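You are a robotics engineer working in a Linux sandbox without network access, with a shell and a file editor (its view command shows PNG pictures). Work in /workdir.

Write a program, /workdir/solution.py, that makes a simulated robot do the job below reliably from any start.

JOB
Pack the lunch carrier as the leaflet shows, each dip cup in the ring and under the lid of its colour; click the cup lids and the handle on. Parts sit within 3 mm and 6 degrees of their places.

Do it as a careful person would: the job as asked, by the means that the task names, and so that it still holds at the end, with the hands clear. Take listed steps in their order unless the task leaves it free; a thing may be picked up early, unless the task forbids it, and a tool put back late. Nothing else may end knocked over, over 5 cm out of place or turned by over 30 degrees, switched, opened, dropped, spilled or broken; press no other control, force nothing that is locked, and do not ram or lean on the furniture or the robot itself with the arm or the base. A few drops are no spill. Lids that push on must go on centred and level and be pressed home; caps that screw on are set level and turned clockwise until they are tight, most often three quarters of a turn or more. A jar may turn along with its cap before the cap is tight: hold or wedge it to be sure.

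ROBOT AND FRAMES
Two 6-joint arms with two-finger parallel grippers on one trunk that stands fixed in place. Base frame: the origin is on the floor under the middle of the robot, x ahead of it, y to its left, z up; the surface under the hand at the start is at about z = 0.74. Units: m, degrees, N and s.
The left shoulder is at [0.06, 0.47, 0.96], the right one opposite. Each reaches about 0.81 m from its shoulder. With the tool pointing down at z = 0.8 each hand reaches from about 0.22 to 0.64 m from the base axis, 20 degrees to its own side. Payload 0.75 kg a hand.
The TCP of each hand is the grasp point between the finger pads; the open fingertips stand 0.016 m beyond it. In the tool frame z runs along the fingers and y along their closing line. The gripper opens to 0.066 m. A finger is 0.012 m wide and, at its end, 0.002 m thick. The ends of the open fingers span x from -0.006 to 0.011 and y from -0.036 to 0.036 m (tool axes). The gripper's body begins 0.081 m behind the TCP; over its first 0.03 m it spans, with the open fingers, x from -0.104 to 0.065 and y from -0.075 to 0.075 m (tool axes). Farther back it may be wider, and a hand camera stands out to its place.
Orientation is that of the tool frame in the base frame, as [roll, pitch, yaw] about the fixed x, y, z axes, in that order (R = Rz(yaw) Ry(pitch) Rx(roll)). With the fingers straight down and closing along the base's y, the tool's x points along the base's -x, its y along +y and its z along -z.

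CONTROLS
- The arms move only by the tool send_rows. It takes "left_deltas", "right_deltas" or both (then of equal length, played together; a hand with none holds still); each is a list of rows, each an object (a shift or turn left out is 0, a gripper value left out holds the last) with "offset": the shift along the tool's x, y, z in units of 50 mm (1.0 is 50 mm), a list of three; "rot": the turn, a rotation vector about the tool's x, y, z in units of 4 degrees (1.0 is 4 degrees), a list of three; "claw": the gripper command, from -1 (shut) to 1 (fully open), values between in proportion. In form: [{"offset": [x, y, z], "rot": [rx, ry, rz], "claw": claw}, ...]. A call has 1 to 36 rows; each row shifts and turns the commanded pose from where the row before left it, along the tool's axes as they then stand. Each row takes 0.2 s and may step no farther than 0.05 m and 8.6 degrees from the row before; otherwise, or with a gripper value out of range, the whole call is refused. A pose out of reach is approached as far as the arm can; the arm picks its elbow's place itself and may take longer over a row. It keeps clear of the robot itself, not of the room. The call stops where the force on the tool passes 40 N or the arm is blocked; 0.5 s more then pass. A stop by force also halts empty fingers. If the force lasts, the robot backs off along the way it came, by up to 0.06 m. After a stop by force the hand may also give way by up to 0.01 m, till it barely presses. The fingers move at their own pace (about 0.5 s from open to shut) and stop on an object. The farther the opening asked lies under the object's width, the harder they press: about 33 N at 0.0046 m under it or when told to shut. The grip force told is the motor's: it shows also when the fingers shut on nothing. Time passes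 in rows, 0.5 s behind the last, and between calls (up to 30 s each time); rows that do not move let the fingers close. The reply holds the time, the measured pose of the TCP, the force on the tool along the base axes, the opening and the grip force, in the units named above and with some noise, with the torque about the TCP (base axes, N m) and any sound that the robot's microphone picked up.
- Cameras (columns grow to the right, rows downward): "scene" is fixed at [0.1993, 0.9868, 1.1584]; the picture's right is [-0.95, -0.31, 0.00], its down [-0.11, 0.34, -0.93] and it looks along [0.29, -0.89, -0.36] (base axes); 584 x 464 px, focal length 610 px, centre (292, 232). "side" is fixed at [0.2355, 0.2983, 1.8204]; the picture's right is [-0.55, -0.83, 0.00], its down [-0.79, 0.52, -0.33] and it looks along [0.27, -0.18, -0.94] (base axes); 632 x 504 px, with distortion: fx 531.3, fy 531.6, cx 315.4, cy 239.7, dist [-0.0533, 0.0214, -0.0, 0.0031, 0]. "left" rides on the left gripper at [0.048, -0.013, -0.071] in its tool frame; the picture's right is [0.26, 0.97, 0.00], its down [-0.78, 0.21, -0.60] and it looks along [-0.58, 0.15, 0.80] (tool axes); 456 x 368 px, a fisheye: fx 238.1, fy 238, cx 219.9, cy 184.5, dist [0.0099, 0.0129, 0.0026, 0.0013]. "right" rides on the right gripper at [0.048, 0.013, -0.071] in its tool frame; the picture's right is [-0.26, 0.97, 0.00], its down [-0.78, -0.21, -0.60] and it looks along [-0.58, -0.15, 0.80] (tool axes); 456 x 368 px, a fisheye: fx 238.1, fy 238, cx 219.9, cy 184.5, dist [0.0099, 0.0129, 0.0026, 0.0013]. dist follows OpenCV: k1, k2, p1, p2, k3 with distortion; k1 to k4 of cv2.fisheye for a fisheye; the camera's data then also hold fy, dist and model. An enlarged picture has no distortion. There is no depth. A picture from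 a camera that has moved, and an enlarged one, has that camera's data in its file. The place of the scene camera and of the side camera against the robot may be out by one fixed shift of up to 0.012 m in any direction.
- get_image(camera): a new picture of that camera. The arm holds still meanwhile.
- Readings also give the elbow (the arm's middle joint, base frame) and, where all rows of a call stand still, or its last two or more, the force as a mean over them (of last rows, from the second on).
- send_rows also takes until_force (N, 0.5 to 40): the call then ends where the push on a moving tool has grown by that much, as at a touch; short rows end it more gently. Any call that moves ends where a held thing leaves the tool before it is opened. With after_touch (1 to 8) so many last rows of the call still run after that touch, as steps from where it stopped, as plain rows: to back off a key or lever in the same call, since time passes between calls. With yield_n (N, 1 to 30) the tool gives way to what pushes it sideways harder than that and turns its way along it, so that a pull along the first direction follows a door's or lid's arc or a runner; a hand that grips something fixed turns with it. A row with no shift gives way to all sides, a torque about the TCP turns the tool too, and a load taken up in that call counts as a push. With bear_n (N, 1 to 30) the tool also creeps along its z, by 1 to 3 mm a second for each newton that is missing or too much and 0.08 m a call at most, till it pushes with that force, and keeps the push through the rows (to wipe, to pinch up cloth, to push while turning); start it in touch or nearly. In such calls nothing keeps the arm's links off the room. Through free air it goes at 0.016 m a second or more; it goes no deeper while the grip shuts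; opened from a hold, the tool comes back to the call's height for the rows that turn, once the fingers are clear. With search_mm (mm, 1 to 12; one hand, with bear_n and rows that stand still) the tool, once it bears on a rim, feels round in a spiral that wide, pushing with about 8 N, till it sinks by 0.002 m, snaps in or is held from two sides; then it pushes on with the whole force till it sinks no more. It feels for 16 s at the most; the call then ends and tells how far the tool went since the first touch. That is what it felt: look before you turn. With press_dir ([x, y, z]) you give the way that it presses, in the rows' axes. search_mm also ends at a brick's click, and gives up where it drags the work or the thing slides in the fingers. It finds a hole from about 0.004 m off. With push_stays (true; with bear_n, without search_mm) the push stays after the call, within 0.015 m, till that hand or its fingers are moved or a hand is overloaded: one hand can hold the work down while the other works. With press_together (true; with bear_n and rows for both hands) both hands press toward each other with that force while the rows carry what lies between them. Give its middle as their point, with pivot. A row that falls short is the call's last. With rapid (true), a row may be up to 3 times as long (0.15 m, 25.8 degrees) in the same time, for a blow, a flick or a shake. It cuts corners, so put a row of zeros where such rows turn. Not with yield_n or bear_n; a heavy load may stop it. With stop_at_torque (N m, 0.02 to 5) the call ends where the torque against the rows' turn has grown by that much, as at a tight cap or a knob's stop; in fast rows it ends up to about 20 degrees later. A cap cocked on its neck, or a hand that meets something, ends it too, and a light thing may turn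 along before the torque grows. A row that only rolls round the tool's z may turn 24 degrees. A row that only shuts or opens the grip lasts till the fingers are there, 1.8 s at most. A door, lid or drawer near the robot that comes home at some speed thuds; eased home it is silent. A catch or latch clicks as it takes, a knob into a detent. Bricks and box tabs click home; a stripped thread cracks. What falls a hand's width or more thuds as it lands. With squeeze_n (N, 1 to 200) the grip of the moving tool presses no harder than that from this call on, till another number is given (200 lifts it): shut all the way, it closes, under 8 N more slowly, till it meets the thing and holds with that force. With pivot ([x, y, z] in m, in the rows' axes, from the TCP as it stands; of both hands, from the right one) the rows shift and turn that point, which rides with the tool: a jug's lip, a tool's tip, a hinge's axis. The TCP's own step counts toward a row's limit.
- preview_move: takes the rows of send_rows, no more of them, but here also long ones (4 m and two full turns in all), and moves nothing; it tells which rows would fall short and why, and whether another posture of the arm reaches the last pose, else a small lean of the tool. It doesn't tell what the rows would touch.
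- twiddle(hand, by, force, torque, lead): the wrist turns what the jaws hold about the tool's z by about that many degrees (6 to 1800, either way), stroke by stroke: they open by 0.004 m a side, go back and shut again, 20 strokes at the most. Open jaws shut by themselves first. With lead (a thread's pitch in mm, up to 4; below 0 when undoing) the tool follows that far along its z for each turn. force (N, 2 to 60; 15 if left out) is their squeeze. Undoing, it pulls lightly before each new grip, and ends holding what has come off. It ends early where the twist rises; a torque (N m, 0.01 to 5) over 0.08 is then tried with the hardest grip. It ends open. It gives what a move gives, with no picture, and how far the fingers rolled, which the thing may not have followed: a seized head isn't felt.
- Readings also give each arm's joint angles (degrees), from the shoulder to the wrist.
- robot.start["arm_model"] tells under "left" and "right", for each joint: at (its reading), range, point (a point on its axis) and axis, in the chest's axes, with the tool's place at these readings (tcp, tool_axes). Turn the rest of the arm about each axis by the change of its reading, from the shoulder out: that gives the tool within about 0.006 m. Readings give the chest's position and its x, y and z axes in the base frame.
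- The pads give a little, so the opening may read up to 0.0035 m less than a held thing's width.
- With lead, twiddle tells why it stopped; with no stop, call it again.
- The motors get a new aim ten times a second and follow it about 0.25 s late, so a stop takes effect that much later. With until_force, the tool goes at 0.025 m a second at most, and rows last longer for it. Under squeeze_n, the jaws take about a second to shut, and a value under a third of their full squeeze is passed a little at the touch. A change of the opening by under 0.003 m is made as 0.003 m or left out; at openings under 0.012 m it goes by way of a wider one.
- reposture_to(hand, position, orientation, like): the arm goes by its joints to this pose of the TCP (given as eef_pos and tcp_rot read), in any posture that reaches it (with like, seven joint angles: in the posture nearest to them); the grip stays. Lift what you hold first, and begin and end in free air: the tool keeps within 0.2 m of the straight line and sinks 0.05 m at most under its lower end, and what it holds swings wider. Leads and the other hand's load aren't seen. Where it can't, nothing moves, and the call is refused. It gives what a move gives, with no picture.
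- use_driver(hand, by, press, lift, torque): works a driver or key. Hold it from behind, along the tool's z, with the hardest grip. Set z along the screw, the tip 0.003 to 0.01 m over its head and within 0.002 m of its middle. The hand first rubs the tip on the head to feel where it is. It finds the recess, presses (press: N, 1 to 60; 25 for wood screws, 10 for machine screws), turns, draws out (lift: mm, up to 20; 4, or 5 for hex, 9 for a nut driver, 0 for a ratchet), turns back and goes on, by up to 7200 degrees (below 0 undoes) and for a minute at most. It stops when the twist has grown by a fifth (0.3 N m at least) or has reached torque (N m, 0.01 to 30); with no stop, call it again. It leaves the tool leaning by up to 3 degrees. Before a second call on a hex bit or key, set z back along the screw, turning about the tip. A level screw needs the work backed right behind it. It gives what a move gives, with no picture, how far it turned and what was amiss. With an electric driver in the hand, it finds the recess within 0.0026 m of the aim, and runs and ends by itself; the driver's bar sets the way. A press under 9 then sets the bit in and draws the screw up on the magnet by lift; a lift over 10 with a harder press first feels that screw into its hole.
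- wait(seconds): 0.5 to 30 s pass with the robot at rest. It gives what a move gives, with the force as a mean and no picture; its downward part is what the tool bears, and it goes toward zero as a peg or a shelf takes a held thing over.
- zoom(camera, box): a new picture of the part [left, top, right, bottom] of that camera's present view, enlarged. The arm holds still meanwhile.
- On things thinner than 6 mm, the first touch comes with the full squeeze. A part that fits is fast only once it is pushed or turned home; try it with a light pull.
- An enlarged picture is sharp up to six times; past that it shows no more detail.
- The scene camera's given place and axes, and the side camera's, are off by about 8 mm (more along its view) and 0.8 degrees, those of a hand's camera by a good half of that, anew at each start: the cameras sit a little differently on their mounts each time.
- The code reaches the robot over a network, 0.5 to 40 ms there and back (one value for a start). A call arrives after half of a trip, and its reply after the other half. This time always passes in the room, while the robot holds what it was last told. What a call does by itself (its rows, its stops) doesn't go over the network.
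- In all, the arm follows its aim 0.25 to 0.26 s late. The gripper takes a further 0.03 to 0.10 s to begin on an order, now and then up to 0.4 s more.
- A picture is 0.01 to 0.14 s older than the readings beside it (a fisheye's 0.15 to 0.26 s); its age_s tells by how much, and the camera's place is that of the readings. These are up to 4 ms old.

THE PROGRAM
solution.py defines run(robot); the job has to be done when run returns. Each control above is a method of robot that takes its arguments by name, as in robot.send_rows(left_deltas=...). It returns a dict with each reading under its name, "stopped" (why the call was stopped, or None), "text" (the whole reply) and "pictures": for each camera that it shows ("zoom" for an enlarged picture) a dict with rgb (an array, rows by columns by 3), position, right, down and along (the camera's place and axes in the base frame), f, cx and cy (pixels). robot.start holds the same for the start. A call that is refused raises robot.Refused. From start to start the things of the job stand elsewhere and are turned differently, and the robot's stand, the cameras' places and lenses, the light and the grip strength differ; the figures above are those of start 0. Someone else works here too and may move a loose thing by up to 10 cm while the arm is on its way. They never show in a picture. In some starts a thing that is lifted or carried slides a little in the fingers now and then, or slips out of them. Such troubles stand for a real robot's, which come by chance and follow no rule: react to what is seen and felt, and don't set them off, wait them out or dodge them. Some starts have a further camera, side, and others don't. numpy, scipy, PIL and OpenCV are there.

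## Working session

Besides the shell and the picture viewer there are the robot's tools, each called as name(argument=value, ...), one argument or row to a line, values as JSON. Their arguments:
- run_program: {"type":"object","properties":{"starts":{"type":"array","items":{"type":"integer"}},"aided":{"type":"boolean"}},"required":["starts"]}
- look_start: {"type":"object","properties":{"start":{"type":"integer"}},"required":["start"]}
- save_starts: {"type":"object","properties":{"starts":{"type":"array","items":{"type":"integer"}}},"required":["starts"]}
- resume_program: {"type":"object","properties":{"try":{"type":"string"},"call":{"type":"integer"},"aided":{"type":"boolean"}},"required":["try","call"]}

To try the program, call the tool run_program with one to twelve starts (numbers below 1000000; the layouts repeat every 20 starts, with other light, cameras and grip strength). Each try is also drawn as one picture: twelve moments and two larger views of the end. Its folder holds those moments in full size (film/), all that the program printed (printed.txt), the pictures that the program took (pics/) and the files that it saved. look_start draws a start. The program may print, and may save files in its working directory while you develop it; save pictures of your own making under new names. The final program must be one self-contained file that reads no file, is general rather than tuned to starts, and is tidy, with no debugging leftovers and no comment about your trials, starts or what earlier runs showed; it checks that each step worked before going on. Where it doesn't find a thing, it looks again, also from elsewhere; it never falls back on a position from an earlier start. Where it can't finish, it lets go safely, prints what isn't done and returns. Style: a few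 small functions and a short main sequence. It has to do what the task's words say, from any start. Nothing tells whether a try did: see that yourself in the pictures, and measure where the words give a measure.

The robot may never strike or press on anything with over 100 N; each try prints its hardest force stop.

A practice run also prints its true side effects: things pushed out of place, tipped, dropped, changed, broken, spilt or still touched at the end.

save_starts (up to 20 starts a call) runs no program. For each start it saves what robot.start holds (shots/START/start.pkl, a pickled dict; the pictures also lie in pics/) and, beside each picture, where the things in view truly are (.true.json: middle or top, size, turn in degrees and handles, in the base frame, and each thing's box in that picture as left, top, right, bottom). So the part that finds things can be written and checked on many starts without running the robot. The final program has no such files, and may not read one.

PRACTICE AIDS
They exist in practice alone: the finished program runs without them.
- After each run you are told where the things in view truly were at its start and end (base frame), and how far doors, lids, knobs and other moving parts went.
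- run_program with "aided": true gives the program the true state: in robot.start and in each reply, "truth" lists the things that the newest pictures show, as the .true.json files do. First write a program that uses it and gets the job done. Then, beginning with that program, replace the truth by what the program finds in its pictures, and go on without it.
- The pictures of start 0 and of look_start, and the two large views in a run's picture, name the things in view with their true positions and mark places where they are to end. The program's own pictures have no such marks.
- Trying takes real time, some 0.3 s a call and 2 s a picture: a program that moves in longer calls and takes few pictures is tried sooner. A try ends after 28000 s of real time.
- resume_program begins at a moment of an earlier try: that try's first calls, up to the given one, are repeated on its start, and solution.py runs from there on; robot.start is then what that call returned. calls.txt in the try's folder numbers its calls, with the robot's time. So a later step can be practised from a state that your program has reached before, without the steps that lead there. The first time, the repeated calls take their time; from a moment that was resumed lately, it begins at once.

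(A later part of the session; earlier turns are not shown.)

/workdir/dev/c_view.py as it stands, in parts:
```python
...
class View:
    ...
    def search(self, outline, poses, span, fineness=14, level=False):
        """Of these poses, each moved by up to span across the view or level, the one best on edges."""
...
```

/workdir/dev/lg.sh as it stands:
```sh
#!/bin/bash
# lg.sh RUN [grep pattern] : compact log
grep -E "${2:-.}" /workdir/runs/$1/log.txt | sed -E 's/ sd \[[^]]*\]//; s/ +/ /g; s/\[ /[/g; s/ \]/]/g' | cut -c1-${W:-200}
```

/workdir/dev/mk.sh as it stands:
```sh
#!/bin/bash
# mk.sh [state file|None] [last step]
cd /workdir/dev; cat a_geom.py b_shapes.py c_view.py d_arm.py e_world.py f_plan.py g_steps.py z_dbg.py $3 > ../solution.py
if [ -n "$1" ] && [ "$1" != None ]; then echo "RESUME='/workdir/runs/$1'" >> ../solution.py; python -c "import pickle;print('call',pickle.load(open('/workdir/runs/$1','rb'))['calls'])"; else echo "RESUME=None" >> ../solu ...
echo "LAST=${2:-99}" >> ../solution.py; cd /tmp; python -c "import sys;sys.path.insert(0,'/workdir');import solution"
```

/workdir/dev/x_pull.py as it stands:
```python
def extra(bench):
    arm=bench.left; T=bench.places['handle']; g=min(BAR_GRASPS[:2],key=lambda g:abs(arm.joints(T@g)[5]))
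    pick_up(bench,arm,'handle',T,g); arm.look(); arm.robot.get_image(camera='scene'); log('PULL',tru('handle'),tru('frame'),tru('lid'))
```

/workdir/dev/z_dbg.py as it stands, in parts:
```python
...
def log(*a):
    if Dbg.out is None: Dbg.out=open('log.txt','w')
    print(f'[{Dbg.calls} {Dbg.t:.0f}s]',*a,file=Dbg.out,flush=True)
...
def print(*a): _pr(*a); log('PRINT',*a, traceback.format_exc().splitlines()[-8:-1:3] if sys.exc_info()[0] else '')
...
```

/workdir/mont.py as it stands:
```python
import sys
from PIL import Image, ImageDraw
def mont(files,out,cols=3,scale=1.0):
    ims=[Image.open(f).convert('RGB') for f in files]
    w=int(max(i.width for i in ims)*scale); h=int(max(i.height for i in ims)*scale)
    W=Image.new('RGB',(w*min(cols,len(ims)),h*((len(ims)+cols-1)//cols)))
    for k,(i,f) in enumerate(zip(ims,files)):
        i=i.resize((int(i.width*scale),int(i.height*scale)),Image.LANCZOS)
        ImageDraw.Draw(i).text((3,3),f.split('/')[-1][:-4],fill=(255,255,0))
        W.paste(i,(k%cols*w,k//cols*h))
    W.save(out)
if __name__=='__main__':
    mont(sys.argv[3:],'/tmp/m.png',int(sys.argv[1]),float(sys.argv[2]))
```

resume_program(
  try="029_start1",
  call=507,
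  aided=true,
)

```text
start 1: the program crashed; ended at 734 s after 0 calls; force stops 0; side effects: none; picture: runs/032_start1/film.png
truly, at the start (base frame, m): carrier frame middle [0.486, 0.112, 0.824], turned -5.0 degrees; blue rice tin middle [0.35, 0.43, 0.769], turned -90.0 degrees; red adobo tin middle [0.51, 0.43, 0.769], turned -90.0 degrees; yellow dip tin middle [0.333, -0.108, 0.769], turned -84.0 degrees; red dip cup middle [0.572, 0.309, 0.757], turned 117.0 degrees; yellow dip cup middle [0.322, 0.306, 0.757], turned -108.0 degrees; green dip cup middle [0.465, 0.285, 0.757], turned -90.0 degrees; carrier lid middle [0.508, -0.125, 0.759], turned 83.0 degrees; red cup lid middle [0.397, 0.285, 0.749], turned -90.0 degrees; yellow cup lid middle [0.426, -0.373, 0.745], turned -71.0 degrees; green cup lid middle [0.543, -0.248, 0.749], turned -170.0 degrees; carrier handle middle [0.339, -0.294, 0.755], turned 118.0 degrees; carrier lid tray middle [0.43, -0.19, 0.748], turned -90.0 degrees; rice and adobo tray middle [0.43, 0.38, 0.746], turned -90.0 degrees
truly, at the end (base frame, m): carrier frame middle [0.282, 0.041, 0.824], turned 6.0 degrees; blue rice tin middle [0.281, 0.041, 0.772], turned -174.0 degrees; red adobo tin middle [0.282, 0.041, 0.817], turned -174.0 degrees; yellow dip tin middle [0.282, 0.041, 0.862], turned 6.0 degrees; carrier lid middle [0.283, 0.041, 0.897], turned 105.0 degrees; carrier handle middle [0.339, -0.294, 0.755], turned 118.0 degrees; rice and adobo tray middle [0.431, 0.38, 0.746], turned -90.0 degrees; carrier lid tray middle [0.43, -0.19, 0.748], turned -90.0 degrees
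Traceback (most recent call last):
  File "solution.py", line 1319, in run
    log(f'STEP {k}',step.__name__,args,f'cpu {time.process_time():.0f}'); save(bench,k)
    ~~~^^^^^^^^^^^^^^^^^^^^^^^^^^^^^^^^^^^^^^^^^^^^^^^^^^^^^^^^^^^^^^^^^
  File "solution.py", line 1233, in log
    print(f'[{Dbg.calls} {Dbg.t:.0f}s]',*a,file=Dbg.out,flush=True)
    ~~~~~^^^^^^^^^^^^^^^^^^^^^^^^^^^^^^^^^^^^^^^^^^^^^^^^^^^^^^^^^^
TypeError: print() got an unexpected keyword argument 'file'

During handling of the above exception, another exception occurred:

Traceback (most recent call last):
  File "solution.py", line 1326, in run
    log('ERROR',traceback.format_exc()); print('step',k,repr(e))
    ~~~^^^^^^^^^^^^^^^^^^^^^^^^^^^^^^^^
  File "solution.py", line 1233, in log
    print(f'[{Dbg.calls} {Dbg.t:.0f}s]',*a,file=Dbg.out,flush=True)
    ~~~~~^^^^^^^^^^^^^^^^^^^^^^^^^^^^^^^^^^^^^^^^^^^^^^^^^^^^^^^^^^
TypeError: print() got an unexpected keyword argument 'file'
```

```bash
cd /workdir/dev; sed -i "s/    print(f'\[{Dbg.calls}/    _pr(f'[{Dbg.calls}/" z_dbg.py; ./mk.sh 029_start1/state12.pkl 99 x_pull.py
```

```text
call 507
```

resume_program(
  try="029_start1",
  call=507,
  aided=true,
)

```text
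start 1: the program ran to its end; ended at 839 s after 61 calls; force stops 0; side effects: baon handle is still touched; picture: runs/033_start1/film.png
truly, at the start (base frame, m): carrier frame middle [0.486, 0.112, 0.824], turned -5.0 degrees; blue rice tin middle [0.35, 0.43, 0.769], turned -90.0 degrees; red adobo tin middle [0.51, 0.43, 0.769], turned -90.0 degrees; yellow dip tin middle [0.333, -0.108, 0.769], turned -84.0 degrees; red dip cup middle [0.572, 0.309, 0.757], turned 117.0 degrees; yellow dip cup middle [0.322, 0.306, 0.757], turned -108.0 degrees; green dip cup middle [0.465, 0.285, 0.757], turned -90.0 degrees; carrier lid middle [0.508, -0.125, 0.759], turned 83.0 degrees; red cup lid middle [0.397, 0.285, 0.749], turned -90.0 degrees; yellow cup lid middle [0.426, -0.373, 0.745], turned -71.0 degrees; green cup lid middle [0.543, -0.248, 0.749], turned -170.0 degrees; carrier handle middle [0.339, -0.294, 0.755], turned 118.0 degrees; carrier lid tray middle [0.43, -0.19, 0.748], turned -90.0 degrees; rice and adobo tray middle [0.43, 0.38, 0.746], turned -90.0 degrees
truly, at the end (base frame, m): carrier frame middle [0.281, 0.043, 0.855], turned 6.0 degrees; blue rice tin middle [0.28, 0.043, 0.803], turned -174.0 degrees; red adobo tin middle [0.281, 0.042, 0.848], turned -174.0 degrees; yellow dip tin middle [0.281, 0.043, 0.893], turned 6.0 degrees; carrier lid middle [0.282, 0.042, 0.929], turned 105.0 degrees; carrier handle middle [0.281, 0.043, 0.954], turned -174.0 degrees; carrier lid tray middle [0.43, -0.19, 0.748], turned -90.0 degrees; rice and adobo tray middle [0.431, 0.38, 0.746], turned -90.0 degrees
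```

```bash
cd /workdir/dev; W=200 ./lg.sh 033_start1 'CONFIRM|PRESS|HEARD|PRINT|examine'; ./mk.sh
```

```text
[512 741s] fit#1 examine<pick_up handle q 0.66 [310.9 -309.2 754.1] yaw -61.9 lean [27. -50.5] moved [-0.5 -0.4 3.2] | true [339. -294. 755.] yaw 118.0 tilt 91 foot [0.743, 0.767]
[538 788s] CONFIRM handle [0. 0.2 0.9] [-0.7 0.4 0.3] proud 2.1
[546 811s] fit#13 examine<click_on handle q 0.51 [283.7 46.8 895.4] yaw 6.4 lean [1.2 0.1] moved [-0.1 0.4 4.2] | true [282. 41. 924.] yaw -174.0 tilt 0 foot [0.893, 0.954]
[551 817s] PRESS [-0.2 -0.2 -3.8] [-0. 0.1 -0.1] F [0.5 -2.4 10.7] | true [282. 41. 923.] yaw -174.0 tilt 0 foot [0.893, 0.954]
[552 818s] HEARD heard: snap
[552 818s] PRESS [0.4 -0.1 -6.2] [-0.2 -0. -0.1] F [3.3 -7.2 18.8] | true [282. 42. 921.] yaw -174.0 tilt 0 foot [0.89, 0.952]
[559 831s] fit#14 examine<pick_up handle q 0.63 [282.2 44.8 890.9] yaw 6.2 lean [0.6 -0.3] moved [-0.1 -0.4 0.3] | true [282. 41. 922.] yaw -174.0 tilt 0 foot [0.892, 0.953]
```

run_program(
  starts=[0,2,3,4,5,6],
  aided=true,
)

```text
start 0: the program ran to its end; ended at 897 s after 581 calls; force stops 0; side effects: none; picture: runs/034_start0/film.png
truly, at the start (base frame, m): carrier frame middle [0.491, 0.145, 0.824], turned -113.0 degrees; blue rice tin middle [0.45, 0.48, 0.769], turned -90.0 degrees; red adobo tin middle [0.61, 0.48, 0.769], turned -90.0 degrees; yellow dip tin middle [0.433, -0.064, 0.769], turned 90.0 degrees; red dip cup middle [0.631, 0.297, 0.757], turned 140.0 degrees; yellow dip cup middle [0.386, 0.337, 0.757], turned 89.0 degrees; green dip cup middle [0.558, 0.357, 0.757], turned 140.0 degrees; carrier lid middle [0.595, -0.09, 0.759], turned 1.0 degrees; red cup lid middle [0.453, 0.353, 0.749], turned 71.0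 degrees; yellow cup lid middle [0.6, -0.322, 0.745], turned 6.0 degrees; green cup lid middle [0.673, -0.237, 0.749], turned -16.0 degrees; carrier handle middle [0.475, -0.24, 0.775], turned 0.0 degrees; carrier lid tray middle [0.53, -0.14, 0.748], turned -90.0 degrees; rice and adobo tray middle [0.53, 0.43, 0.746], turned -90.0 degrees
truly, at the end (base frame, m): carrier frame middle [0.395, 0.094, 0.824], turned 1.0 degrees; blue rice tin middle [0.396, 0.094, 0.772], turned -179.0 degrees; red adobo tin middle [0.396, 0.094, 0.817], turned -178.0 degrees; yellow dip tin middle [0.395, 0.095, 0.862], turned -179.0 degrees; red dip cup middle [0.425, 0.112, 0.858], turned -108.0 degrees; yellow dip cup middle [0.396, 0.061, 0.858], turned -25.0 degrees; green dip cup middle [0.365, 0.111, 0.858], turned -58.0 degrees; carrier lid middle [0.394, 0.094, 0.897], turned 33.0 degrees; red cup lid middle [0.425, 0.112, 0.871], turned 115.0 degrees; yellow cup lid middle [0.396, 0.061, 0.871], turned -142.0 degrees; green cup lid middle [0.365, 0.111, 0.871], turned -104.0 degrees; carrier handle middle [0.395, 0.094, 0.922], turned 2.0 degrees; rice and adobo tray middle [0.533, 0.43, 0.746], turned -90.0 degrees
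Trouble: the green cap has moved.

start 2: the program ran to its end; ended at 948 s after 625 calls; force stops 1, the hardest at 40 N; side effects: none; picture: runs/034_start2/film.png
truly, at the start (base frame, m): carrier frame middle [0.455, 0.142, 0.824], turned -116.0 degrees; blue rice tin middle [0.427, 0.517, 0.769], turned 166.0 degrees; red adobo tin middle [0.61, 0.48, 0.769], turned -90.0 degrees; yellow dip tin middle [0.45, -0.095, 0.769], turned -90.0 degrees; red dip cup middle [0.725, 0.448, 0.754], turned 37.0 degrees; yellow dip cup middle [0.396, 0.341, 0.757], turned -180.0 degrees; green dip cup middle [0.565, 0.335, 0.757], turned -90.0 degrees; carrier lid middle [0.61, -0.09, 0.759], turned -90.0 degrees; red cup lid middle [0.496, 0.319, 0.749], turned -111.0 degrees; yellow cup lid middle [0.595, -0.238, 0.749], turned -90.0 degrees; green cup lid middle [0.65, -0.26, 0.749], turned 97.0 degrees; carrier handle middle [0.475, -0.24, 0.775], turned 0.0 degrees; carrier lid tray middle [0.53, -0.14, 0.748], turned -90.0 degrees
truly, at the end (base frame, m): carrier frame middle [0.398, 0.096, 0.824], turned -1.0 degrees; blue rice tin middle [0.398, 0.095, 0.772], turned -1.0 degrees; red adobo tin middle [0.398, 0.095, 0.817], turned 179.0 degrees; yellow dip tin middle [0.399, 0.097, 0.862], turned -1.0 degrees; red dip cup middle [0.369, 0.08, 0.858], turned -112.0 degrees; yellow dip cup middle [0.4, 0.13, 0.858], turned -107.0 degrees; green dip cup middle [0.428, 0.079, 0.858], turned -113.0 degrees; carrier lid middle [0.399, 0.095, 0.897], turned -61.0 degrees; red cup lid middle [0.369, 0.08, 0.871], turned -137.0 degrees; yellow cup lid middle [0.4, 0.13, 0.871], turned -55.0 degrees; green cup lid middle [0.428, 0.079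, 0.871], turned -47.0 degrees; carrier handle middle [0.398, 0.096, 0.922], turned -1.0 degrees; rice and adobo tray middle [0.53, 0.43, 0.746], turned -90.0 degrees
Trouble: the yellow cap is not where it was.
Trouble: the yellow cap has moved.
Trouble: the left arm stopped: stopped in row 3 (left hand): the force on the tool passed its limit at 40 N (the readings are from after the stop); the commanded pose is now the measured one.
Trouble: the red cap is not where it was.

start 3: the program ran to its end; ended at 428 s after 257 calls; force stops 0; side effects: none; picture: runs/034_start3/film.png
truly, at the start (base frame, m): carrier frame middle [0.397, 0.097, 0.824], turned -55.0 degrees; blue rice tin middle [0.35, 0.43, 0.769], turned -90.0 degrees; red adobo tin middle [0.51, 0.43, 0.769], turned -90.0 degrees; yellow dip tin middle [0.335, -0.166, 0.769], turned 87.0 degrees; red dip cup middle [0.56, 0.29, 0.757], turned 3.0 degrees; yellow dip cup middle [0.287, 0.267, 0.757], turned -143.0 degrees; green dip cup middle [0.465, 0.285, 0.757], turned -90.0 degrees; carrier lid middle [0.52, -0.106, 0.759], turned -83.0 degrees; red cup lid middle [0.397, 0.285, 0.749], turned -90.0 degrees; yellow cup lid middle [0.435, -0.377, 0.745], turned -77.0 degrees; green cup lid middle [0.568, -0.298, 0.749], turned -79.0 degrees; carrier handle middle [0.375, -0.29, 0.775], turned 0.0 degrees; carrier lid tray middle [0.43, -0.19, 0.748], turned -90.0 degrees; rice and adobo tray middle [0.43, 0.38, 0.746], turned -90.0 degrees; lunch carrier leaflet middle [0.716, 0.064, 0.873], turned -89.0 degrees
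truly, at the end (base frame, m): carrier frame middle [0.397, 0.097, 0.824], turned -55.0 degrees; blue rice tin middle [0.35, 0.431, 0.769], turned -90.0 degrees; red adobo tin middle [0.509, 0.43, 0.769], turned -90.0 degrees; yellow dip tin middle [0.334, -0.165, 0.769], turned 87.0 degrees; red dip cup middle [0.559, 0.29, 0.757], turned 2.0 degrees; yellow dip cup middle [0.286, 0.268, 0.757], turned -143.0 degrees; green dip cup middle [0.464, 0.285, 0.757], turned -90.0 degrees; carrier lid middle [0.519, -0.104, 0.759], turned -83.0 degrees; red cup lid middle [0.396, 0.286, 0.749], turned -90.0 degrees; yellow cup lid middle [0.432, 0.345, 0.749], turned -17.0 degrees; green cup lid middle [0.256, 0.038, 0.745], turned -136.0 degrees; carrier handle middle [0.374, -0.289, 0.775], turned 0.0 degrees; rice and adobo tray middle [0.429, 0.381, 0.746], turned -90.0 degrees; carrier lid tray middle [0.429, -0.189, 0.748], turned -90.0 degrees
Trouble: the green cap is not where it was.
Trouble: the green cap is not where it was.
Trouble: the green cap is not where it was.
Trouble: the green cap was not found.
Trouble: the green cap is not where it was.
Trouble: the green cap was not found.
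NOT DONE 1 ['frame']

start 4: the program ran to its end; ended at 1142 s after 724 calls; force stops 0; side effects: none; picture: runs/034_start4/film.png
truly, at the start (base frame, m): carrier frame middle [0.405, 0.12, 0.824], turned -7.0 degrees; blue rice tin middle [0.396, 0.466, 0.769], turned -2.0 degrees; red adobo tin middle [0.56, 0.43, 0.769], turned -90.0 degrees; yellow dip tin middle [0.421, -0.105, 0.769], turned 94.0 degrees; red dip cup middle [0.58, 0.285, 0.757], turned -90.0 degrees; yellow dip cup middle [0.425, 0.326, 0.757], turned -150.0 degrees; green dip cup middle [0.515, 0.285, 0.757], turned -90.0 degrees; carrier lid middle [0.574, -0.11, 0.759], turned 92.0 degrees; red cup lid middle [0.438, 0.254, 0.749], turned -91.0 degrees; yellow cup lid middle [0.519, -0.376, 0.745], turned -24.0 degrees; green cup lid middle [0.605, -0.265, 0.749], turned -90.0 degrees; carrier handle middle [0.384, -0.28, 0.775], turned 137.0 degrees; carrier lid tray middle [0.48, -0.19, 0.748], turned -90.0 degrees
truly, at the end (base frame, m): carrier frame middle [0.343, 0.033, 0.824], turned 1.0 degrees; blue rice tin middle [0.344, 0.032, 0.772], turned 0.0 degrees; red adobo tin middle [0.344, 0.033, 0.817], turned -179.0 degrees; yellow dip tin middle [0.342, 0.033, 0.862], turned -179.0 degrees; red dip cup middle [0.372, 0.05, 0.858], turned -53.0 degrees; yellow dip cup middle [0.343, -0.002, 0.858], turned 89.0 degrees; green dip cup middle [0.313, 0.049, 0.858], turned 79.0 degrees; carrier lid middle [0.342, 0.033, 0.897], turned 124.0 degrees; red cup lid middle [0.372, 0.05, 0.871], turned 44.0 degrees; yellow cup lid middle [0.343, -0.002, 0.871], turned 10.0 degrees; green cup lid middle [0.313, 0.049, 0.871], turned -120.0 degrees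; carrier handle middle [0.343, 0.033, 0.922], turned -180.0 degrees; rice and adobo tray middle [0.48, 0.38, 0.746], turned -90.0 degrees; carrier lid tray middle [0.479, -0.19, 0.748], turned -90.0 degrees
Trouble: the green cap is not where it was.
Trouble: the green cap is not where it was.
Trouble: the green cap is not where it was.
Trouble: the green cap is not where it was.
Trouble: the green cap is not where it was.
Trouble: the green cap is not where it was.
Trouble: the handle does not slip into place.
Trouble: the handle does not slip into place.

start 5: the program ran to its end; ended at 793 s after 547 calls; force stops 0; side effects: none; picture: runs/034_start5/film.png
truly, at the start (base frame, m): carrier frame middle [0.465, 0.112, 0.824], turned 12.0 degrees; blue rice tin middle [0.45, 0.43, 0.769], turned -90.0 degrees; red adobo tin middle [0.61, 0.43, 0.769], turned -90.0 degrees; yellow dip tin middle [0.427, -0.116, 0.769], turned 65.0 degrees; red dip cup middle [0.637, 0.26, 0.757], turned -109.0 degrees; yellow dip cup middle [0.427, 0.304, 0.757], turned 81.0 degrees; green dip cup middle [0.565, 0.285, 0.757], turned -90.0 degrees; carrier lid middle [0.61, -0.14, 0.759], turned -90.0 degrees; red cup lid middle [0.481, 0.263, 0.749], turned 95.0 degrees; yellow cup lid middle [0.595, -0.288, 0.749], turned -90.0 degrees; green cup lid middle [0.649, -0.292, 0.749], turned 93.0 degrees; carrier handle middle [0.475, -0.29, 0.775], turned 0.0 degrees; carrier lid tray middle [0.53, -0.19, 0.748], turned -90.0 degrees; rice and adobo tray middle [0.53, 0.38, 0.746], turned -90.0 degrees
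truly, at the end (base frame, m): carrier frame middle [0.404, 0.075, 0.824], turned 6.0 degrees; blue rice tin middle [0.404, 0.075, 0.772], turned -174.0 degrees; red adobo tin middle [0.404, 0.074, 0.817], turned -174.0 degrees; yellow dip tin middle [0.404, 0.073, 0.862], turned 6.0 degrees; red dip cup middle [0.377, 0.053, 0.858], turned 113.0 degrees; yellow dip cup middle [0.4, 0.106, 0.858], turned -159.0 degrees; green dip cup middle [0.435, 0.06, 0.858], turned -99.0 degrees; carrier lid middle [0.61, -0.14, 0.759], turned -90.0 degrees; red cup lid middle [0.377, 0.053, 0.871], turned 71.0 degrees; yellow cup lid middle [0.4, 0.106, 0.872], turned -68.0 degrees; green cup lid middle [0.534, 0.488, 0.749], turned -26.0 degrees; carrier handle middle [0.475, -0.29, 0.775], turned 0.0 degrees; rice and adobo tray middle [0.532, 0.38, 0.746], turned -90.0 degrees; carrier lid tray middle [0.53, -0.19, 0.748], turned -90.0 degrees
Trouble: the frame is not where it was.
Trouble: the yellow cap is not where it was.
Trouble: the yellow cap does not sit well.
Trouble: the yellow cap is not where it was.
Trouble: the yellow cap was not found.
Trouble: the yellow cap was not found.
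Trouble: the yellow cap was not found.
NOT DONE 9 ['yellow cap']

start 6: the program ran to its end; ended at 930 s after 585 calls; force stops 0; side effects: none; picture: runs/034_start6/film.png
truly, at the start (base frame, m): carrier frame middle [0.48, 0.03, 0.824], turned -11.0 degrees; blue rice tin middle [0.35, 0.33, 0.769], turned -90.0 degrees; red adobo tin middle [0.51, 0.33, 0.769], turned -90.0 degrees; yellow dip tin middle [0.35, -0.245, 0.769], turned -90.0 degrees; red dip cup middle [0.555, 0.176, 0.757], turned 147.0 degrees; yellow dip cup middle [0.296, 0.192, 0.757], turned -29.0 degrees; green dip cup middle [0.457, 0.167, 0.757], turned 31.0 degrees; carrier lid middle [0.51, -0.24, 0.759], turned -90.0 degrees; red cup lid middle [0.397, 0.185, 0.749], turned -90.0 degrees; yellow cup lid middle [0.471, -0.344, 0.749], turned 76.0 degrees; green cup lid middle [0.555, -0.365, 0.749], turned -90.0 degrees; carrier handle middle [0.375, -0.39, 0.775], turned 0.0 degrees; carrier lid tray middle [0.43, -0.29, 0.748], turned -90.0 degrees; rice and adobo tray middle [0.43, 0.28, 0.746], turned -90.0 degrees; lunch carrier leaflet middle [0.719, 0.104, 0.873], turned -93.0 degrees
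truly, at the end (base frame, m): carrier frame middle [0.358, 0.015, 0.824], turned -3.0 degrees; blue rice tin middle [0.359, 0.015, 0.772], turned 177.0 degrees; red adobo tin middle [0.359, 0.015, 0.817], turned 177.0 degrees; yellow dip tin middle [0.358, 0.016, 0.862], turned -3.0 degrees; red dip cup middle [0.328, 0.0, 0.858], turned 19.0 degrees; yellow dip cup middle [0.36, 0.05, 0.858], turned 96.0 degrees; green dip cup middle [0.387, -0.003, 0.858], turned 47.0 degrees; carrier lid middle [0.511, -0.24, 0.759], turned -90.0 degrees; red cup lid middle [0.328, 0.0, 0.871], turned 74.0 degrees; yellow cup lid middle [0.36, 0.05, 0.871], turned 13.0 degrees; green cup lid middle [0.245, 0.006, 0.745], turned 135.0 degrees; carrier handle middle [0.376, -0.39, 0.775], turned 0.0 degrees; rice and adobo tray middle [0.43, 0.28, 0.746], turned -90.0 degrees; carrier lid tray middle [0.431, -0.29, 0.748], turned -90.0 degrees
Trouble: the green cap is not where it was.
Trouble: the green cap is not where it was.
Trouble: the green cap is not where it was.
Trouble: the right arm stopped: stopped in row 4 (right hand): the held thing left the tool; the commanded pose is now the measured one.
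Trouble: the red cup does not sit well.
Trouble: no arm can bring the green cap to its place.
Trouble: no arm can bring the green cap to its place.
Trouble: no arm can bring the green cap to its place.
Trouble: no arm can bring the green cap to its place.
Trouble: no arm can bring the green cap to its place.
Trouble: no arm can bring the green cap to its place.
NOT DONE 10 ['green cap']
```

```bash
cd /workdir/dev; for s in 3; do W=210 ./lg.sh 034_start$s 'PRINT|STEP|plan|green cap|STOP' | cut -c1-220; done
```

```text
[0 0s] STEP 0 survey [] cpu 0
[28 20s] fit#17 examine<scan green cap q 0.69 [573. -295.9 739.6] yaw 0.0 lean [0. 0.3] moved [3.6 -2.9 -5.3] | true [568. -298. 749.] yaw -79.0 tilt 0 foot [0.744, 0.755]
[31 25s] STEP 1 place_frame ['frame'] cpu 11
[31 25s] plan yellow cap 0.2s None
[31 25s] plan yellow cap 0.3s right start [434.4 -369.8 744.] yaw -75.0 lean [0. 0.] axis [0.0, 0.0, -1.0] goal [250. 46.5 740.] yaw -30.0 lean [0. 0.] clear 16 17
[51 74s] plan yellow cap 0.2s left start [251.4 47.6 739.8] yaw 30.0 lean [0. 0.] axis [0.0, 0.0, -1.0] goal [430. 346.5 744.] yaw 45.0 lean [0. 0.] clear 18 8
[73 109s] plan green cap 0.2s None
[73 109s] plan green cap 0.3s right start [569.8 -293.5 744.] yaw 0.0 lean [0. 0.] axis [0.0, 0.0, -1.0] goal [250. 46.5 740.] yaw -30.0 lean [0. 0.] clear 11 17
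[79 139s] fit#27 examine<pick_up green cap q 0.61 [569.6 -294.4 742.5] yaw 0.1 lean [1.4 1.5] moved [-0.2 -0.9 -1.5] | true [568. -298. 749.] yaw -79.0 tilt 0 foot [0.744, 0.755]
[79 139s] PRINT Trouble: the green cap is not where it was. [' set_down(bench, *fetch(bench, name, [T for spot in spots for T in turned(name, spot)], 0.035))', ' pick_up(bench, *passing[:-1])', " raise Failed(f
[92 155s] fit#28 examine<scan green cap q 0.71 [568.3 -302.9 741.] yaw 0.0 lean [-0.2 -0.2] moved [2.4 -3.4 -3.8] | true [568. -298. 749.] yaw -79.0 tilt 0 foot [0.744, 0.755]
[93 158s] plan green cap 0.2s None
[93 158s] plan green cap 0.3s right start [566.3 -300. 744.] yaw 30.0 lean [-0. -0.] axis [0.0, 0.0, -1.0] goal [250. 46.5 740.] yaw -30.0 lean [0. 0.] clear 8 17
[97 183s] fit#29 examine<pick_up green cap q 0.61 [569.8 -294.2 742.3] yaw 30.0 lean [0.8 0.5] moved [0.3 0.2 -2.9] | true [568. -298. 749.] yaw -79.0 tilt 0 foot [0.744, 0.755]
[97 183s] PRINT Trouble: the green cap is not where it was. [' set_down(bench, *fetch(bench, name, [T for spot in spots for T in turned(name, spot)], 0.035))', ' pick_up(bench, *passing[:-1])', " raise Failed(f
[110 199s] fit#30 examine<scan green cap q 0.73 [568.5 -303.2 740.9] yaw 0.0 lean [-0.1 -0.3] moved [4.4 -5.7 -6.] | true [568. -298. 749.] yaw -79.0 tilt 0 foot [0.744, 0.755]
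[111 202s] plan green cap 0.2s None
[111 202s] plan green cap 0.3s right start [566.5 -300.1 744.] yaw 30.0 lean [-0. -0.] axis [0.0, 0.0, -1.0] goal [250. 46.5 740.] yaw -30.0 lean [0. 0.] clear 8 17
[115 226s] fit#31 examine<pick_up green cap q 0.62 [569.4 -294.5 742.6] yaw 30.0 lean [1.1 -0.3] moved [1.5 0.2 -2.1] | true [568. -298. 749.] yaw -79.0 tilt 0 foot [0.744, 0.755]
[115 226s] PRINT Trouble: the green cap is not where it was. [' set_down(bench, *fetch(bench, name, [T for spot in spots for T in turned(name, spot)], 0.035))', ' pick_up(bench, *passing[:-1])', " raise Failed(
[128 241s] fit#32 examine<scan green cap q 0.72 [568.4 -303.2 741.1] yaw 0.0 lean [-0.2 -0.2] moved [2.6 -3.7 -4.3] | true [568. -298. 749.] yaw -79.0 tilt 0 foot [0.744, 0.755]
[129 244s] plan green cap 0.2s None
[129 244s] plan green cap 0.3s right start [566.5 -300.3 744.] yaw 30.0 lean [-0. -0.] axis [0.0, 0.0, -1.0] goal [250. 46.5 740.] yaw -30.0 lean [0. 0.] clear 8 17
[133 268s] fit#33 examine<pick_up green cap q 0.65 [569.2 -294.4 742.7] yaw 30.0 lean [1. -0.1] moved [1.3 0.4 -2.1] | true [568. -298. 749.] yaw -79.0 tilt 0 foot [0.744, 0.755]
[136 270s] fit#34 pick_up<fetch green cap q 0.69 [569.2 -293.9 742.9] yaw 30.0 lean [0.1 0.1] moved [-0. 0.1 0.3] | true [568. -298. 749.] yaw -79.0 tilt 0 foot [0.744, 0.755]
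[144 285s] fit#35 track<set_down green cap q 0.71 [250. 44.5 782.4] yaw -29.7 lean [0.3 0.] moved [1.2 -0.9 -3.5] | true [254. 35. 790.] yaw -135.0 tilt 1 foot [0.784, 0.796]
[149 290s] fit#36 examine<set_down green cap q 0.61 [251.8 48.4 739.4] yaw -30.0 lean [-0. 0.3] moved [1.2 -0.2 -0.2] | true [256. 38. 745.] yaw -136.0 tilt 0 foot [0.74, 0.751]
[175 326s] fit#37 examine<scan green cap q 0.78 [256.1 48.7 724.] yaw 0.0 lean [-0.9 -0.] moved [-0.4 15.4 -18.3] | true [256. 38. 745.] yaw -136.0 tilt 0 foot [0.74, 0.751]
[176 326s] fit#38 examine<scan green cap q 0.36 [459.3 -542.8 743.2] yaw -0.0 lean [-2.7 1.1] moved [1.4 0.9 0.4] | true [256. 38. 745.] yaw -136.0 tilt 0 foot [0.74, 0.751]
[179 328s] fit#39 examine<scan green cap q 0.26 [508.4 -552.2 748.7] yaw 0.0 lean [0. 0.3] moved [-0.3 1.2 2.4] | true [256. 38. 745.] yaw -136.0 tilt 0 foot [0.74, 0.751]
[182 332s] fit#40 examine<scan green cap q 0.60 [253.5 46.7 743.4] yaw 0.0 lean [0.7 0.3] moved [-0.2 -0.4 -0.6] | true [256. 38. 745.] yaw -136.0 tilt 0 foot [0.74, 0.751]
[182 332s] PRINT Trouble: the green cap was not found. [' t=time.process_time(); w=_p(bench,name,goals,*a); Dbg.cur=name', ' starts = turned(name, bench.locate(name))', " raise Failed(f'the {name} was not found
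[201 359s] fit#41 examine<scan green cap q 0.73 [255.1 44.9 736.6] yaw 0.0 lean [-1.2 -1.8] moved [-0.7 2.7 -8.3] | true [256. 38. 745.] yaw -136.0 tilt 0 foot [0.74, 0.751]
[208 365s] fit#42 examine<scan green cap q 0.79 [256.1 47.7 724.8] yaw 0.0 lean [-0.5 -0.] moved [-1.2 15.1 -18.4] | true [256. 38. 745.] yaw -136.0 tilt 0 foot [0.74, 0.751]
[209 365s] fit#43 examine<scan green cap q 0.36 [454.9 -546.5 738.5] yaw 0.1 lean [-2.9 -4.] moved [1.3 -3.1 -3.5] | true [256. 38. 745.] yaw -136.0 tilt 0 foot [0.74, 0.751]
[212 368s] fit#44 examine<scan green cap q 0.29 [509.6 -550.8 740.3] yaw 0.0 lean [2.1 2.5] moved [1.8 -2.3 -2.5] | true [256. 38. 745.] yaw -136.0 tilt 0 foot [0.74, 0.751]
[215 371s] fit#45 examine<scan green cap q 0.62 [253.5 46.9 743.2] yaw -0.1 lean [-1.5 0.6] moved [0.5 0.3 -0.9] | true [256. 38. 745.] yaw -136.0 tilt 0 foot [0.74, 0.751]
[215 371s] plan green cap 0.3s left start [253.2 46.2 744.] yaw 29.9 lean [-0. 0.] axis [0.0, 0.0, -1.0] goal [330. 296.5 744.] yaw 60.0 lean [0. 0.] clear 20 13
[220 381s] fit#46 examine<pick_up green cap q 0.59 [252.9 37.7 740.] yaw 29.9 lean [-1.4 2.9] moved [-0. 0.7 -2.4] | true [256. 38. 745.] yaw -136.0 tilt 0 foot [0.74, 0.751]
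[220 381s] PRINT Trouble: the green cap is not where it was. [' set_down(bench, *fetch(bench, name, [T for spot in spots for T in turned(name, spot)], 0.035))', ' pick_up(bench, *way[:-1])', " raise Failed(f'th
[242 412s] fit#47 examine<scan green cap q 0.72 [255.1 44.1 738.8] yaw 0.0 lean [-1. -2.5] moved [-0.9 2.1 -6.] | true [256. 38. 745.] yaw -136.0 tilt 0 foot [0.74, 0.751]
[249 419s] fit#48 examine<scan green cap q 0.78 [256.1 47.9 724.9] yaw 0.0 lean [-0.6 -0.1] moved [-0.8 15.1 -18.6] | true [256. 38. 745.] yaw -136.0 tilt 0 foot [0.74, 0.751]
[250 419s] fit#49 examine<scan green cap q 0.35 [462.8 -545.2 737.6] yaw -0.0 lean [-1.5 0.5] moved [3.2 -4. -5.9] | true [256. 38. 745.] yaw -136.0 tilt 0 foot [0.74, 0.751]
[253 421s] fit#50 examine<scan green cap q 0.28 [508.3 -545.3 749.] yaw -0.1 lean [-2.6 3.1] moved [-1. 2.9 5.2] | true [256. 38. 745.] yaw -136.0 tilt 0 foot [0.74, 0.751]
[256 425s] fit#51 examine<scan green cap q 0.61 [253.3 46.9 744.3] yaw 0.0 lean [-0.5 0.2] moved [-0.1 -0.1 0.3] | true [256. 38. 745.] yaw -136.0 tilt 0 foot [0.74, 0.751]
[256 425s] PRINT Trouble: the green cap was not found. [' step(bench, *arguments)', ' if bench.locate(small)[1, 3] < gap[1]:', " raise Failed(f'the {name} was not found')"]
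[256 425s] PRINT NOT DONE 1 ['frame'] 
```

```bash
cd /workdir/runs/034_start3; python ../../mont.py 4 0.9 f0027.jpg f0036.jpg f0037.jpg f0046.jpg f0040.jpg f0041.jpg f0034.jpg f0035.jpg
```

```text
(no output)
```

View /tmp/m.png

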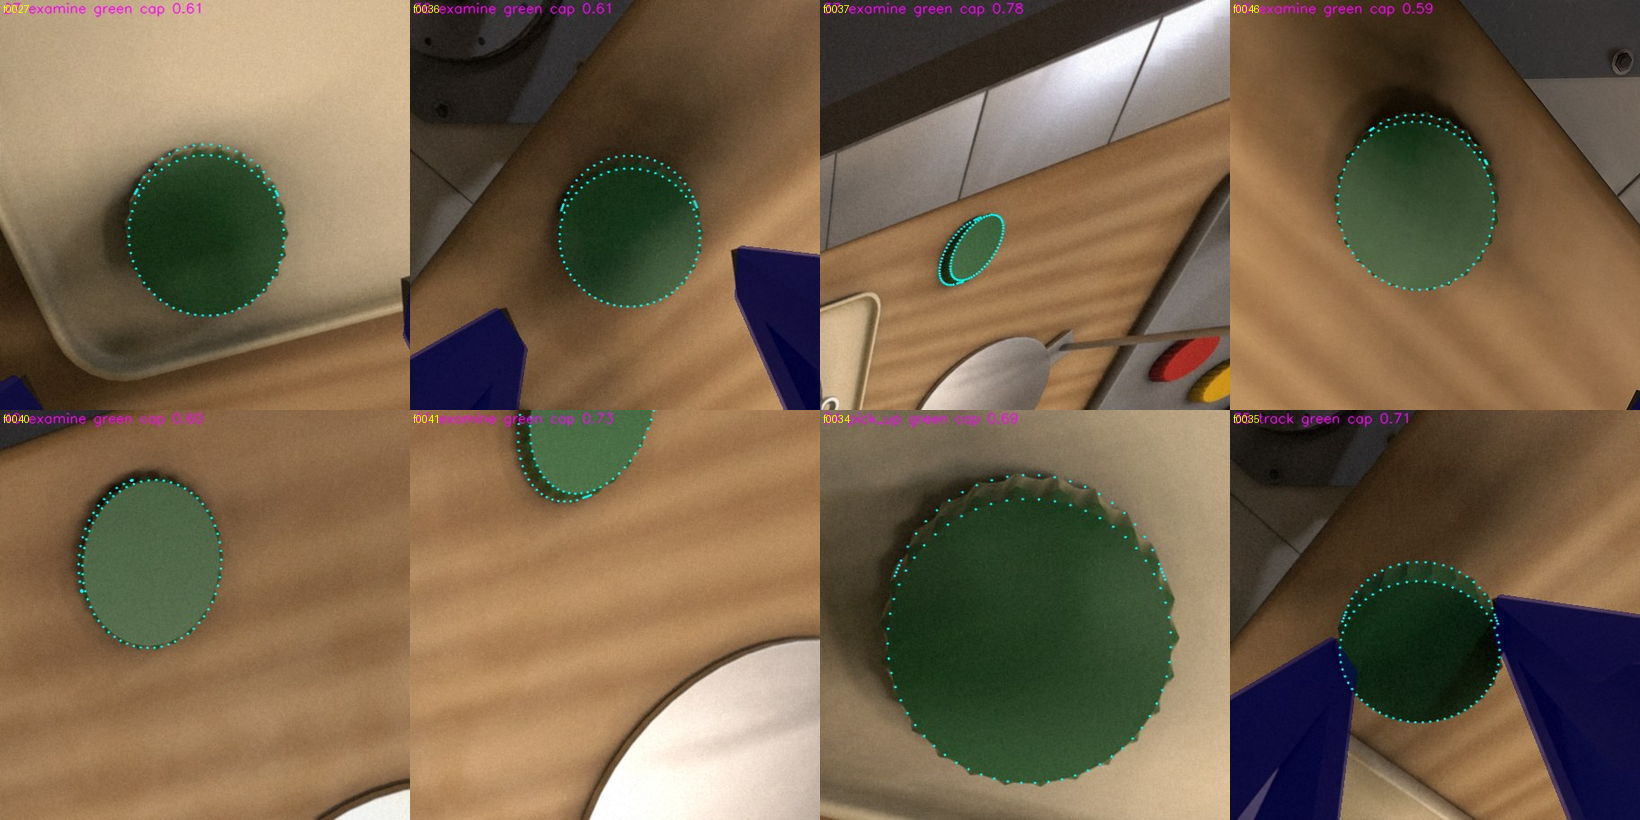

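```bash
cd /workdir/dev; cat > t_q.py <<'EOF'
import re,sys,glob,numpy as np,collections
D=collections.defaultdict(list)
for d in sum((glob.glob(f'/workdir/runs/{r}*') for r in sys.argv[1:]),[]):
    for l in open(d+'/log.txt'):
        m=re.search(r'fit#(\d+) (\S+) (.*) q ([\d.]+) \[([^\]]*)\].*\| true \[([^\]]*)\]',l)
        if not m: continue
        p,t=(np.array(m[k].split(),float) for k in (5,6)); name=m[3]; kind=name.split()[-1]
        if kind=='cap' and 'green' in name: kind='gcap'
        ok=np.linalg.norm(p[:2]-t[:2])<(50 if name=='handle' else 18)
        D[(m[2].split('<')[0] if m[2].startswith('track') else m[2],kind,ok)].append((float(m[4]),d[-9:].strip('_')+'#'+m[1]))
for k in sorted(D):
    v=sorted(D[k]); q=[a for a,_ in v]
    print(*k[:2],'' if k[2] else 'WRONG',len(v),' '.join(f'{a:.2f}' for a in (q[0],np.percentile(q,10),np.median(q),q[-1])),v[0][1] if k[2] else v[-1][1])
EOF
python t_q.py 034
```

```text
confirm<cap_cup cap  10 0.64 0.65 0.66 0.70 34_start4#125
confirm<cap_cup gcap  3 0.64 0.65 0.69 0.71 34_start2#155
confirm<lower_on handle  3 0.54 0.55 0.59 0.65 34_start4#195
confirm<lower_on lid  3 0.66 0.67 0.73 0.75 34_start4#156
confirm<lower_on tin  15 0.60 0.63 0.67 0.75 34_start6#70
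confirm<seat_cup cup  16 0.77 0.79 0.81 0.85 34_start4#116
examine<click_on handle  3 0.58 0.58 0.59 0.61 34_start0#170
examine<find_rings tin  5 0.74 0.75 0.78 0.78 34_start0#78
examine<pick_up cap  27 0.58 0.61 0.68 0.79 34_start2#23
examine<pick_up cup  17 0.73 0.85 0.86 0.87 34_start6#110
examine<pick_up frame WRONG 1 0.18 0.18 0.18 0.18 34_start5#42
examine<pick_up frame  5 0.77 0.77 0.79 0.80 34_start4#47
examine<pick_up gcap WRONG 2 0.72 0.72 0.74 0.76 34_start5#38
examine<pick_up gcap  25 0.55 0.57 0.62 0.80 34_start6#32
examine<pick_up handle  5 0.63 0.63 0.66 0.73 34_start4#170
examine<pick_up lid  3 0.77 0.77 0.77 0.77 34_start0#138
examine<pick_up tin  16 0.71 0.73 0.77 0.79 34_start2#81
examine<scan cap WRONG 22 0.26 0.28 0.32 0.79 34_start2#28
examine<scan cap  16 0.66 0.68 0.76 0.78 34_start3#6
examine<scan cup WRONG 2 0.21 0.26 0.48 0.75 34_start2#10
examine<scan cup  19 0.74 0.85 0.86 0.87 34_start2#96
examine<scan frame WRONG 1 0.80 0.80 0.80 0.80 34_start2#4
examine<scan frame  8 0.76 0.77 0.78 0.83 34_start6#13
examine<scan gcap WRONG 12 0.20 0.26 0.33 0.75 34_start5#21
examine<scan gcap  31 0.60 0.62 0.72 0.79 34_start3#40
examine<scan handle WRONG 3 0.15 0.16 0.21 0.49 34_start5#23
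examine<scan handle  8 0.38 0.41 0.67 0.71 34_start5#22
examine<scan lid  7 0.69 0.71 0.76 0.78 34_start6#19
examine<scan tin WRONG 12 0.48 0.57 0.70 0.76 34_start5#4
examine<scan tin  21 0.55 0.67 0.73 0.77 34_start5#6
examine<scan tray WRONG 7 0.28 0.38 0.76 0.82 34_start3#12
examine<scan tray  9 0.52 0.53 0.73 0.81 34_start2#2
examine<set_down cap  12 0.58 0.63 0.65 0.80 34_start4#22
examine<set_down frame  5 0.67 0.71 0.78 0.79 34_start5#49
examine<set_down gcap  10 0.55 0.59 0.70 0.80 34_start4#33
examine<set_down handle  2 0.62 0.62 0.64 0.65 34_start4#169
pick_up<fetch cap WRONG 1 0.14 0.14 0.14 0.14 34_start2#30
pick_up<fetch cap  22 0.65 0.69 0.72 0.82 34_start6#142
pick_up<fetch cup  16 0.72 0.85 0.86 0.86 34_start6#111
pick_up<fetch frame  5 0.69 0.71 0.75 0.78 34_start0#41
pick_up<fetch gcap WRONG 2 0.03 0.11 0.42 0.80 34_start5#39
pick_up<fetch gcap  12 0.63 0.63 0.70 0.82 34_start4#31
pick_up<fetch handle  5 0.65 0.65 0.66 0.72 34_start4#158
pick_up<fetch lid  3 0.73 0.73 0.73 0.78 34_start0#139
pick_up<fetch tin  16 0.64 0.68 0.70 0.75 34_start5#64
see_past<centre_on cup  26 0.65 0.72 0.80 0.84 34_start4#143
see_past<watch frame  23 0.55 0.60 0.66 0.79 34_start6#74
track cap  55 0.59 0.63 0.67 0.77 34_start0#127
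track cup  72 0.57 0.64 0.76 0.86 34_start4#97
track frame WRONG 6 0.28 0.37 0.66 0.79 34_start5#48
track frame  3 0.27 0.27 0.28 0.56 34_start5#47
track gcap  22 0.58 0.61 0.70 0.79 34_start2#154
track handle  51 0.49 0.50 0.58 0.66 34_start0#158
track lid  18 0.65 0.68 0.70 0.73 34_start2#163
track tin  115 0.61 0.64 0.67 0.75 34_start2#62
```

```bash
cd /workdir/dev; ./lg.sh 034_start2 | grep -B14 -A8 "STOPPED" | cut -c1-190; echo; ./lg.sh 034_start2 'PRINT|STEP' | cut -c1-90
```

```text
[313 503s] move l park to [300. 380. 1050.] miss [-0.8 -1.3 2.9] 1.0deg q [0. 84. -25.] F [6.3 -2.6 1.1] gap 65.5
[313 503s] STEP 5 seat_cup ['red cup'] cpu 89
[314 505s] move r park to [415.2 25.2 1020.] miss [-0.7 1.3 2.8] 0.2deg q [-8. 78. 17.] F [-10.6 -15.3 -6.9] gap 10.9
[315 508s] move r park to [300. -380. 1050.] miss [0.1 -1.5 7.6] 2.1deg q [-1. 88. 18.] F [8.9 4.1 3.2] gap 10.9
[316 511s] move l hover_over to [386. 98.2 1008.2] miss [-0.1 1.3 -6.2] 0.9deg q [1. 87. -5.] F [-12.1 14.3 -7.4] gap 65.5
[317 511s] fit#91 examine<find_rings yellow tin q 0.77 [393.7 84. 834.6] yaw 179.5 lean [-0.2 -0.] moved [0.6 -0.1 -0.5] | true [398. 95. 862.] yaw -1.0 tilt 0 foot [0.837, 0.887]
[318 511s] fit#92 find_rings<centre_on red ring q 0.81 [364. 66.7 840.9] yaw -150.5 lean [-0. -0.] moved [-0.4 -0.4 -0.7] 
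[318 511s] fit#93 find_rings<centre_on yellow ring q 0.82 [393.9 117.9 841.4] yaw 89.5 lean [-0. -0.] moved [-0.1 0.5 -0.2] 
[318 511s] fit#94 find_rings<centre_on green ring q 0.81 [423.4 66.4 840.8] yaw -30.5 lean [-0. 0.1] moved [0.6 -0.3 -0.8] 
[318 511s] plan red cup 0.1s left start [700.6 465.5 744.] yaw 0.0 lean [-0. 0.] axis [0.21, 0.0, -0.98] goal [364.5 67.1 841.6] yaw -150.5 lean [-0. -0.] clear 4 6
[319 512s] grip l (0.066,) gap 65.5 force 0.0
[320 516s] move l hover_over to [627.8 466. 1020.] miss [-1.4 0.9 -4.4] 0.8deg q [1. 82. -5.] F [-22.4 0.2 -7.] gap 65.5
[321 518s] move l hover_over to [687.5 465.5 833.5] miss [1.5 1.5 -0.8] 0.5deg q [1. 63. -6.] F [-15.8 -0.8 2.6] gap 65.5
[322 518s] fit#95 examine<pick_up red cup q 0.86 [726.5 447.1 742.8] yaw 0.0 lean [0.6 1.3] moved [7.5 -0.5 -10.] | true [725. 448. 754.] yaw 37.0 tilt 0 foot [0.74, 0.767]
[323 520s] STOPPED stopped in row 3 (left hand): the force on the tool passed its limit at 40 N (the readings are from after the stop); the commanded pose is now the measured one
[323 520s] move l pick_up to [715.5 447.4 822.1] miss [-4. 0.6 21.2] 1.4deg q [2. 72. -7.] F [-5.8 0.5 1.] gap 65.5
[323 520s] PRINT Trouble: the left arm stopped: stopped in row 3 (left hand): the force on the tool passed its limit at 40 N (the readings are from after the stop); the commanded pose is now
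[324 521s] grip l (0.0745,) gap 65.5 force 0.1
[325 521s] ANCHOR
[326 523s] move l let_go to [696.8 447.9 874.1] miss [-2.5 1.9 -13.8] 1.6deg q [2. 72. -7.] F [29.3 -1.3 -1.1] gap 65.5
[327 525s] move l park to [624.1 452.6 1020.] miss [1.7 -1.2 -1.5] 0.3deg q [2. 83. -7.] F [9.5 -0.1 -1.7] gap 65.5
[328 528s] move l park to [300. 380. 1050.] miss [-0.5 0.6 7.9] 1.2deg q [0. 85. -25.] F [9.8 -3.7 3.7] gap 65.5
[329 530s] move l find to [340. 260. 1050.] miss [-1.3 -1.1 0.2] 0.4deg q [0. 84. -42.] F [-8.3 7. -6.2] gap 65.5

[0 0s] STEP 0 survey [] cpu 1
[32 22s] STEP 1 place_frame ['frame'] cpu 13
[36 46s] PRINT Trouble: the yellow cap is not where it was. [' set_down(bench, *fetch(benc
[67 98s] PRINT Trouble: the yellow cap has moved. [' set_down(bench, *fetch(bench, name, [
[198 325s] STEP 2 lower_on ['blue tin'] cpu 81
[239 384s] STEP 3 lower_on ['red tin'] cpu 83
[277 447s] STEP 4 lower_on ['yellow tin'] cpu 86
[313 503s] STEP 5 seat_cup ['red cup'] cpu 89
[323 520s] PRINT Trouble: the left arm stopped: stopped in row 3 (left hand): the force on
[362 573s] STEP 6 seat_cup ['yellow cup'] cpu 91
[390 615s] STEP 7 seat_cup ['green cup'] cpu 92
[418 654s] STEP 8 cap_cup ['red cap'] cpu 93
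[423 664s] PRINT Trouble: the red cap is not where it was. [" arm, goal = fetch(bench, nam
[466 722s] STEP 9 cap_cup ['yellow cap'] cpu 95
[508 778s] STEP 10 cap_cup ['green cap'] cpu 97
[543 825s] STEP 11 lower_on ['lid'] cpu 98
[575 873s] STEP 12 fit_handle ['handle'] cpu 100
```

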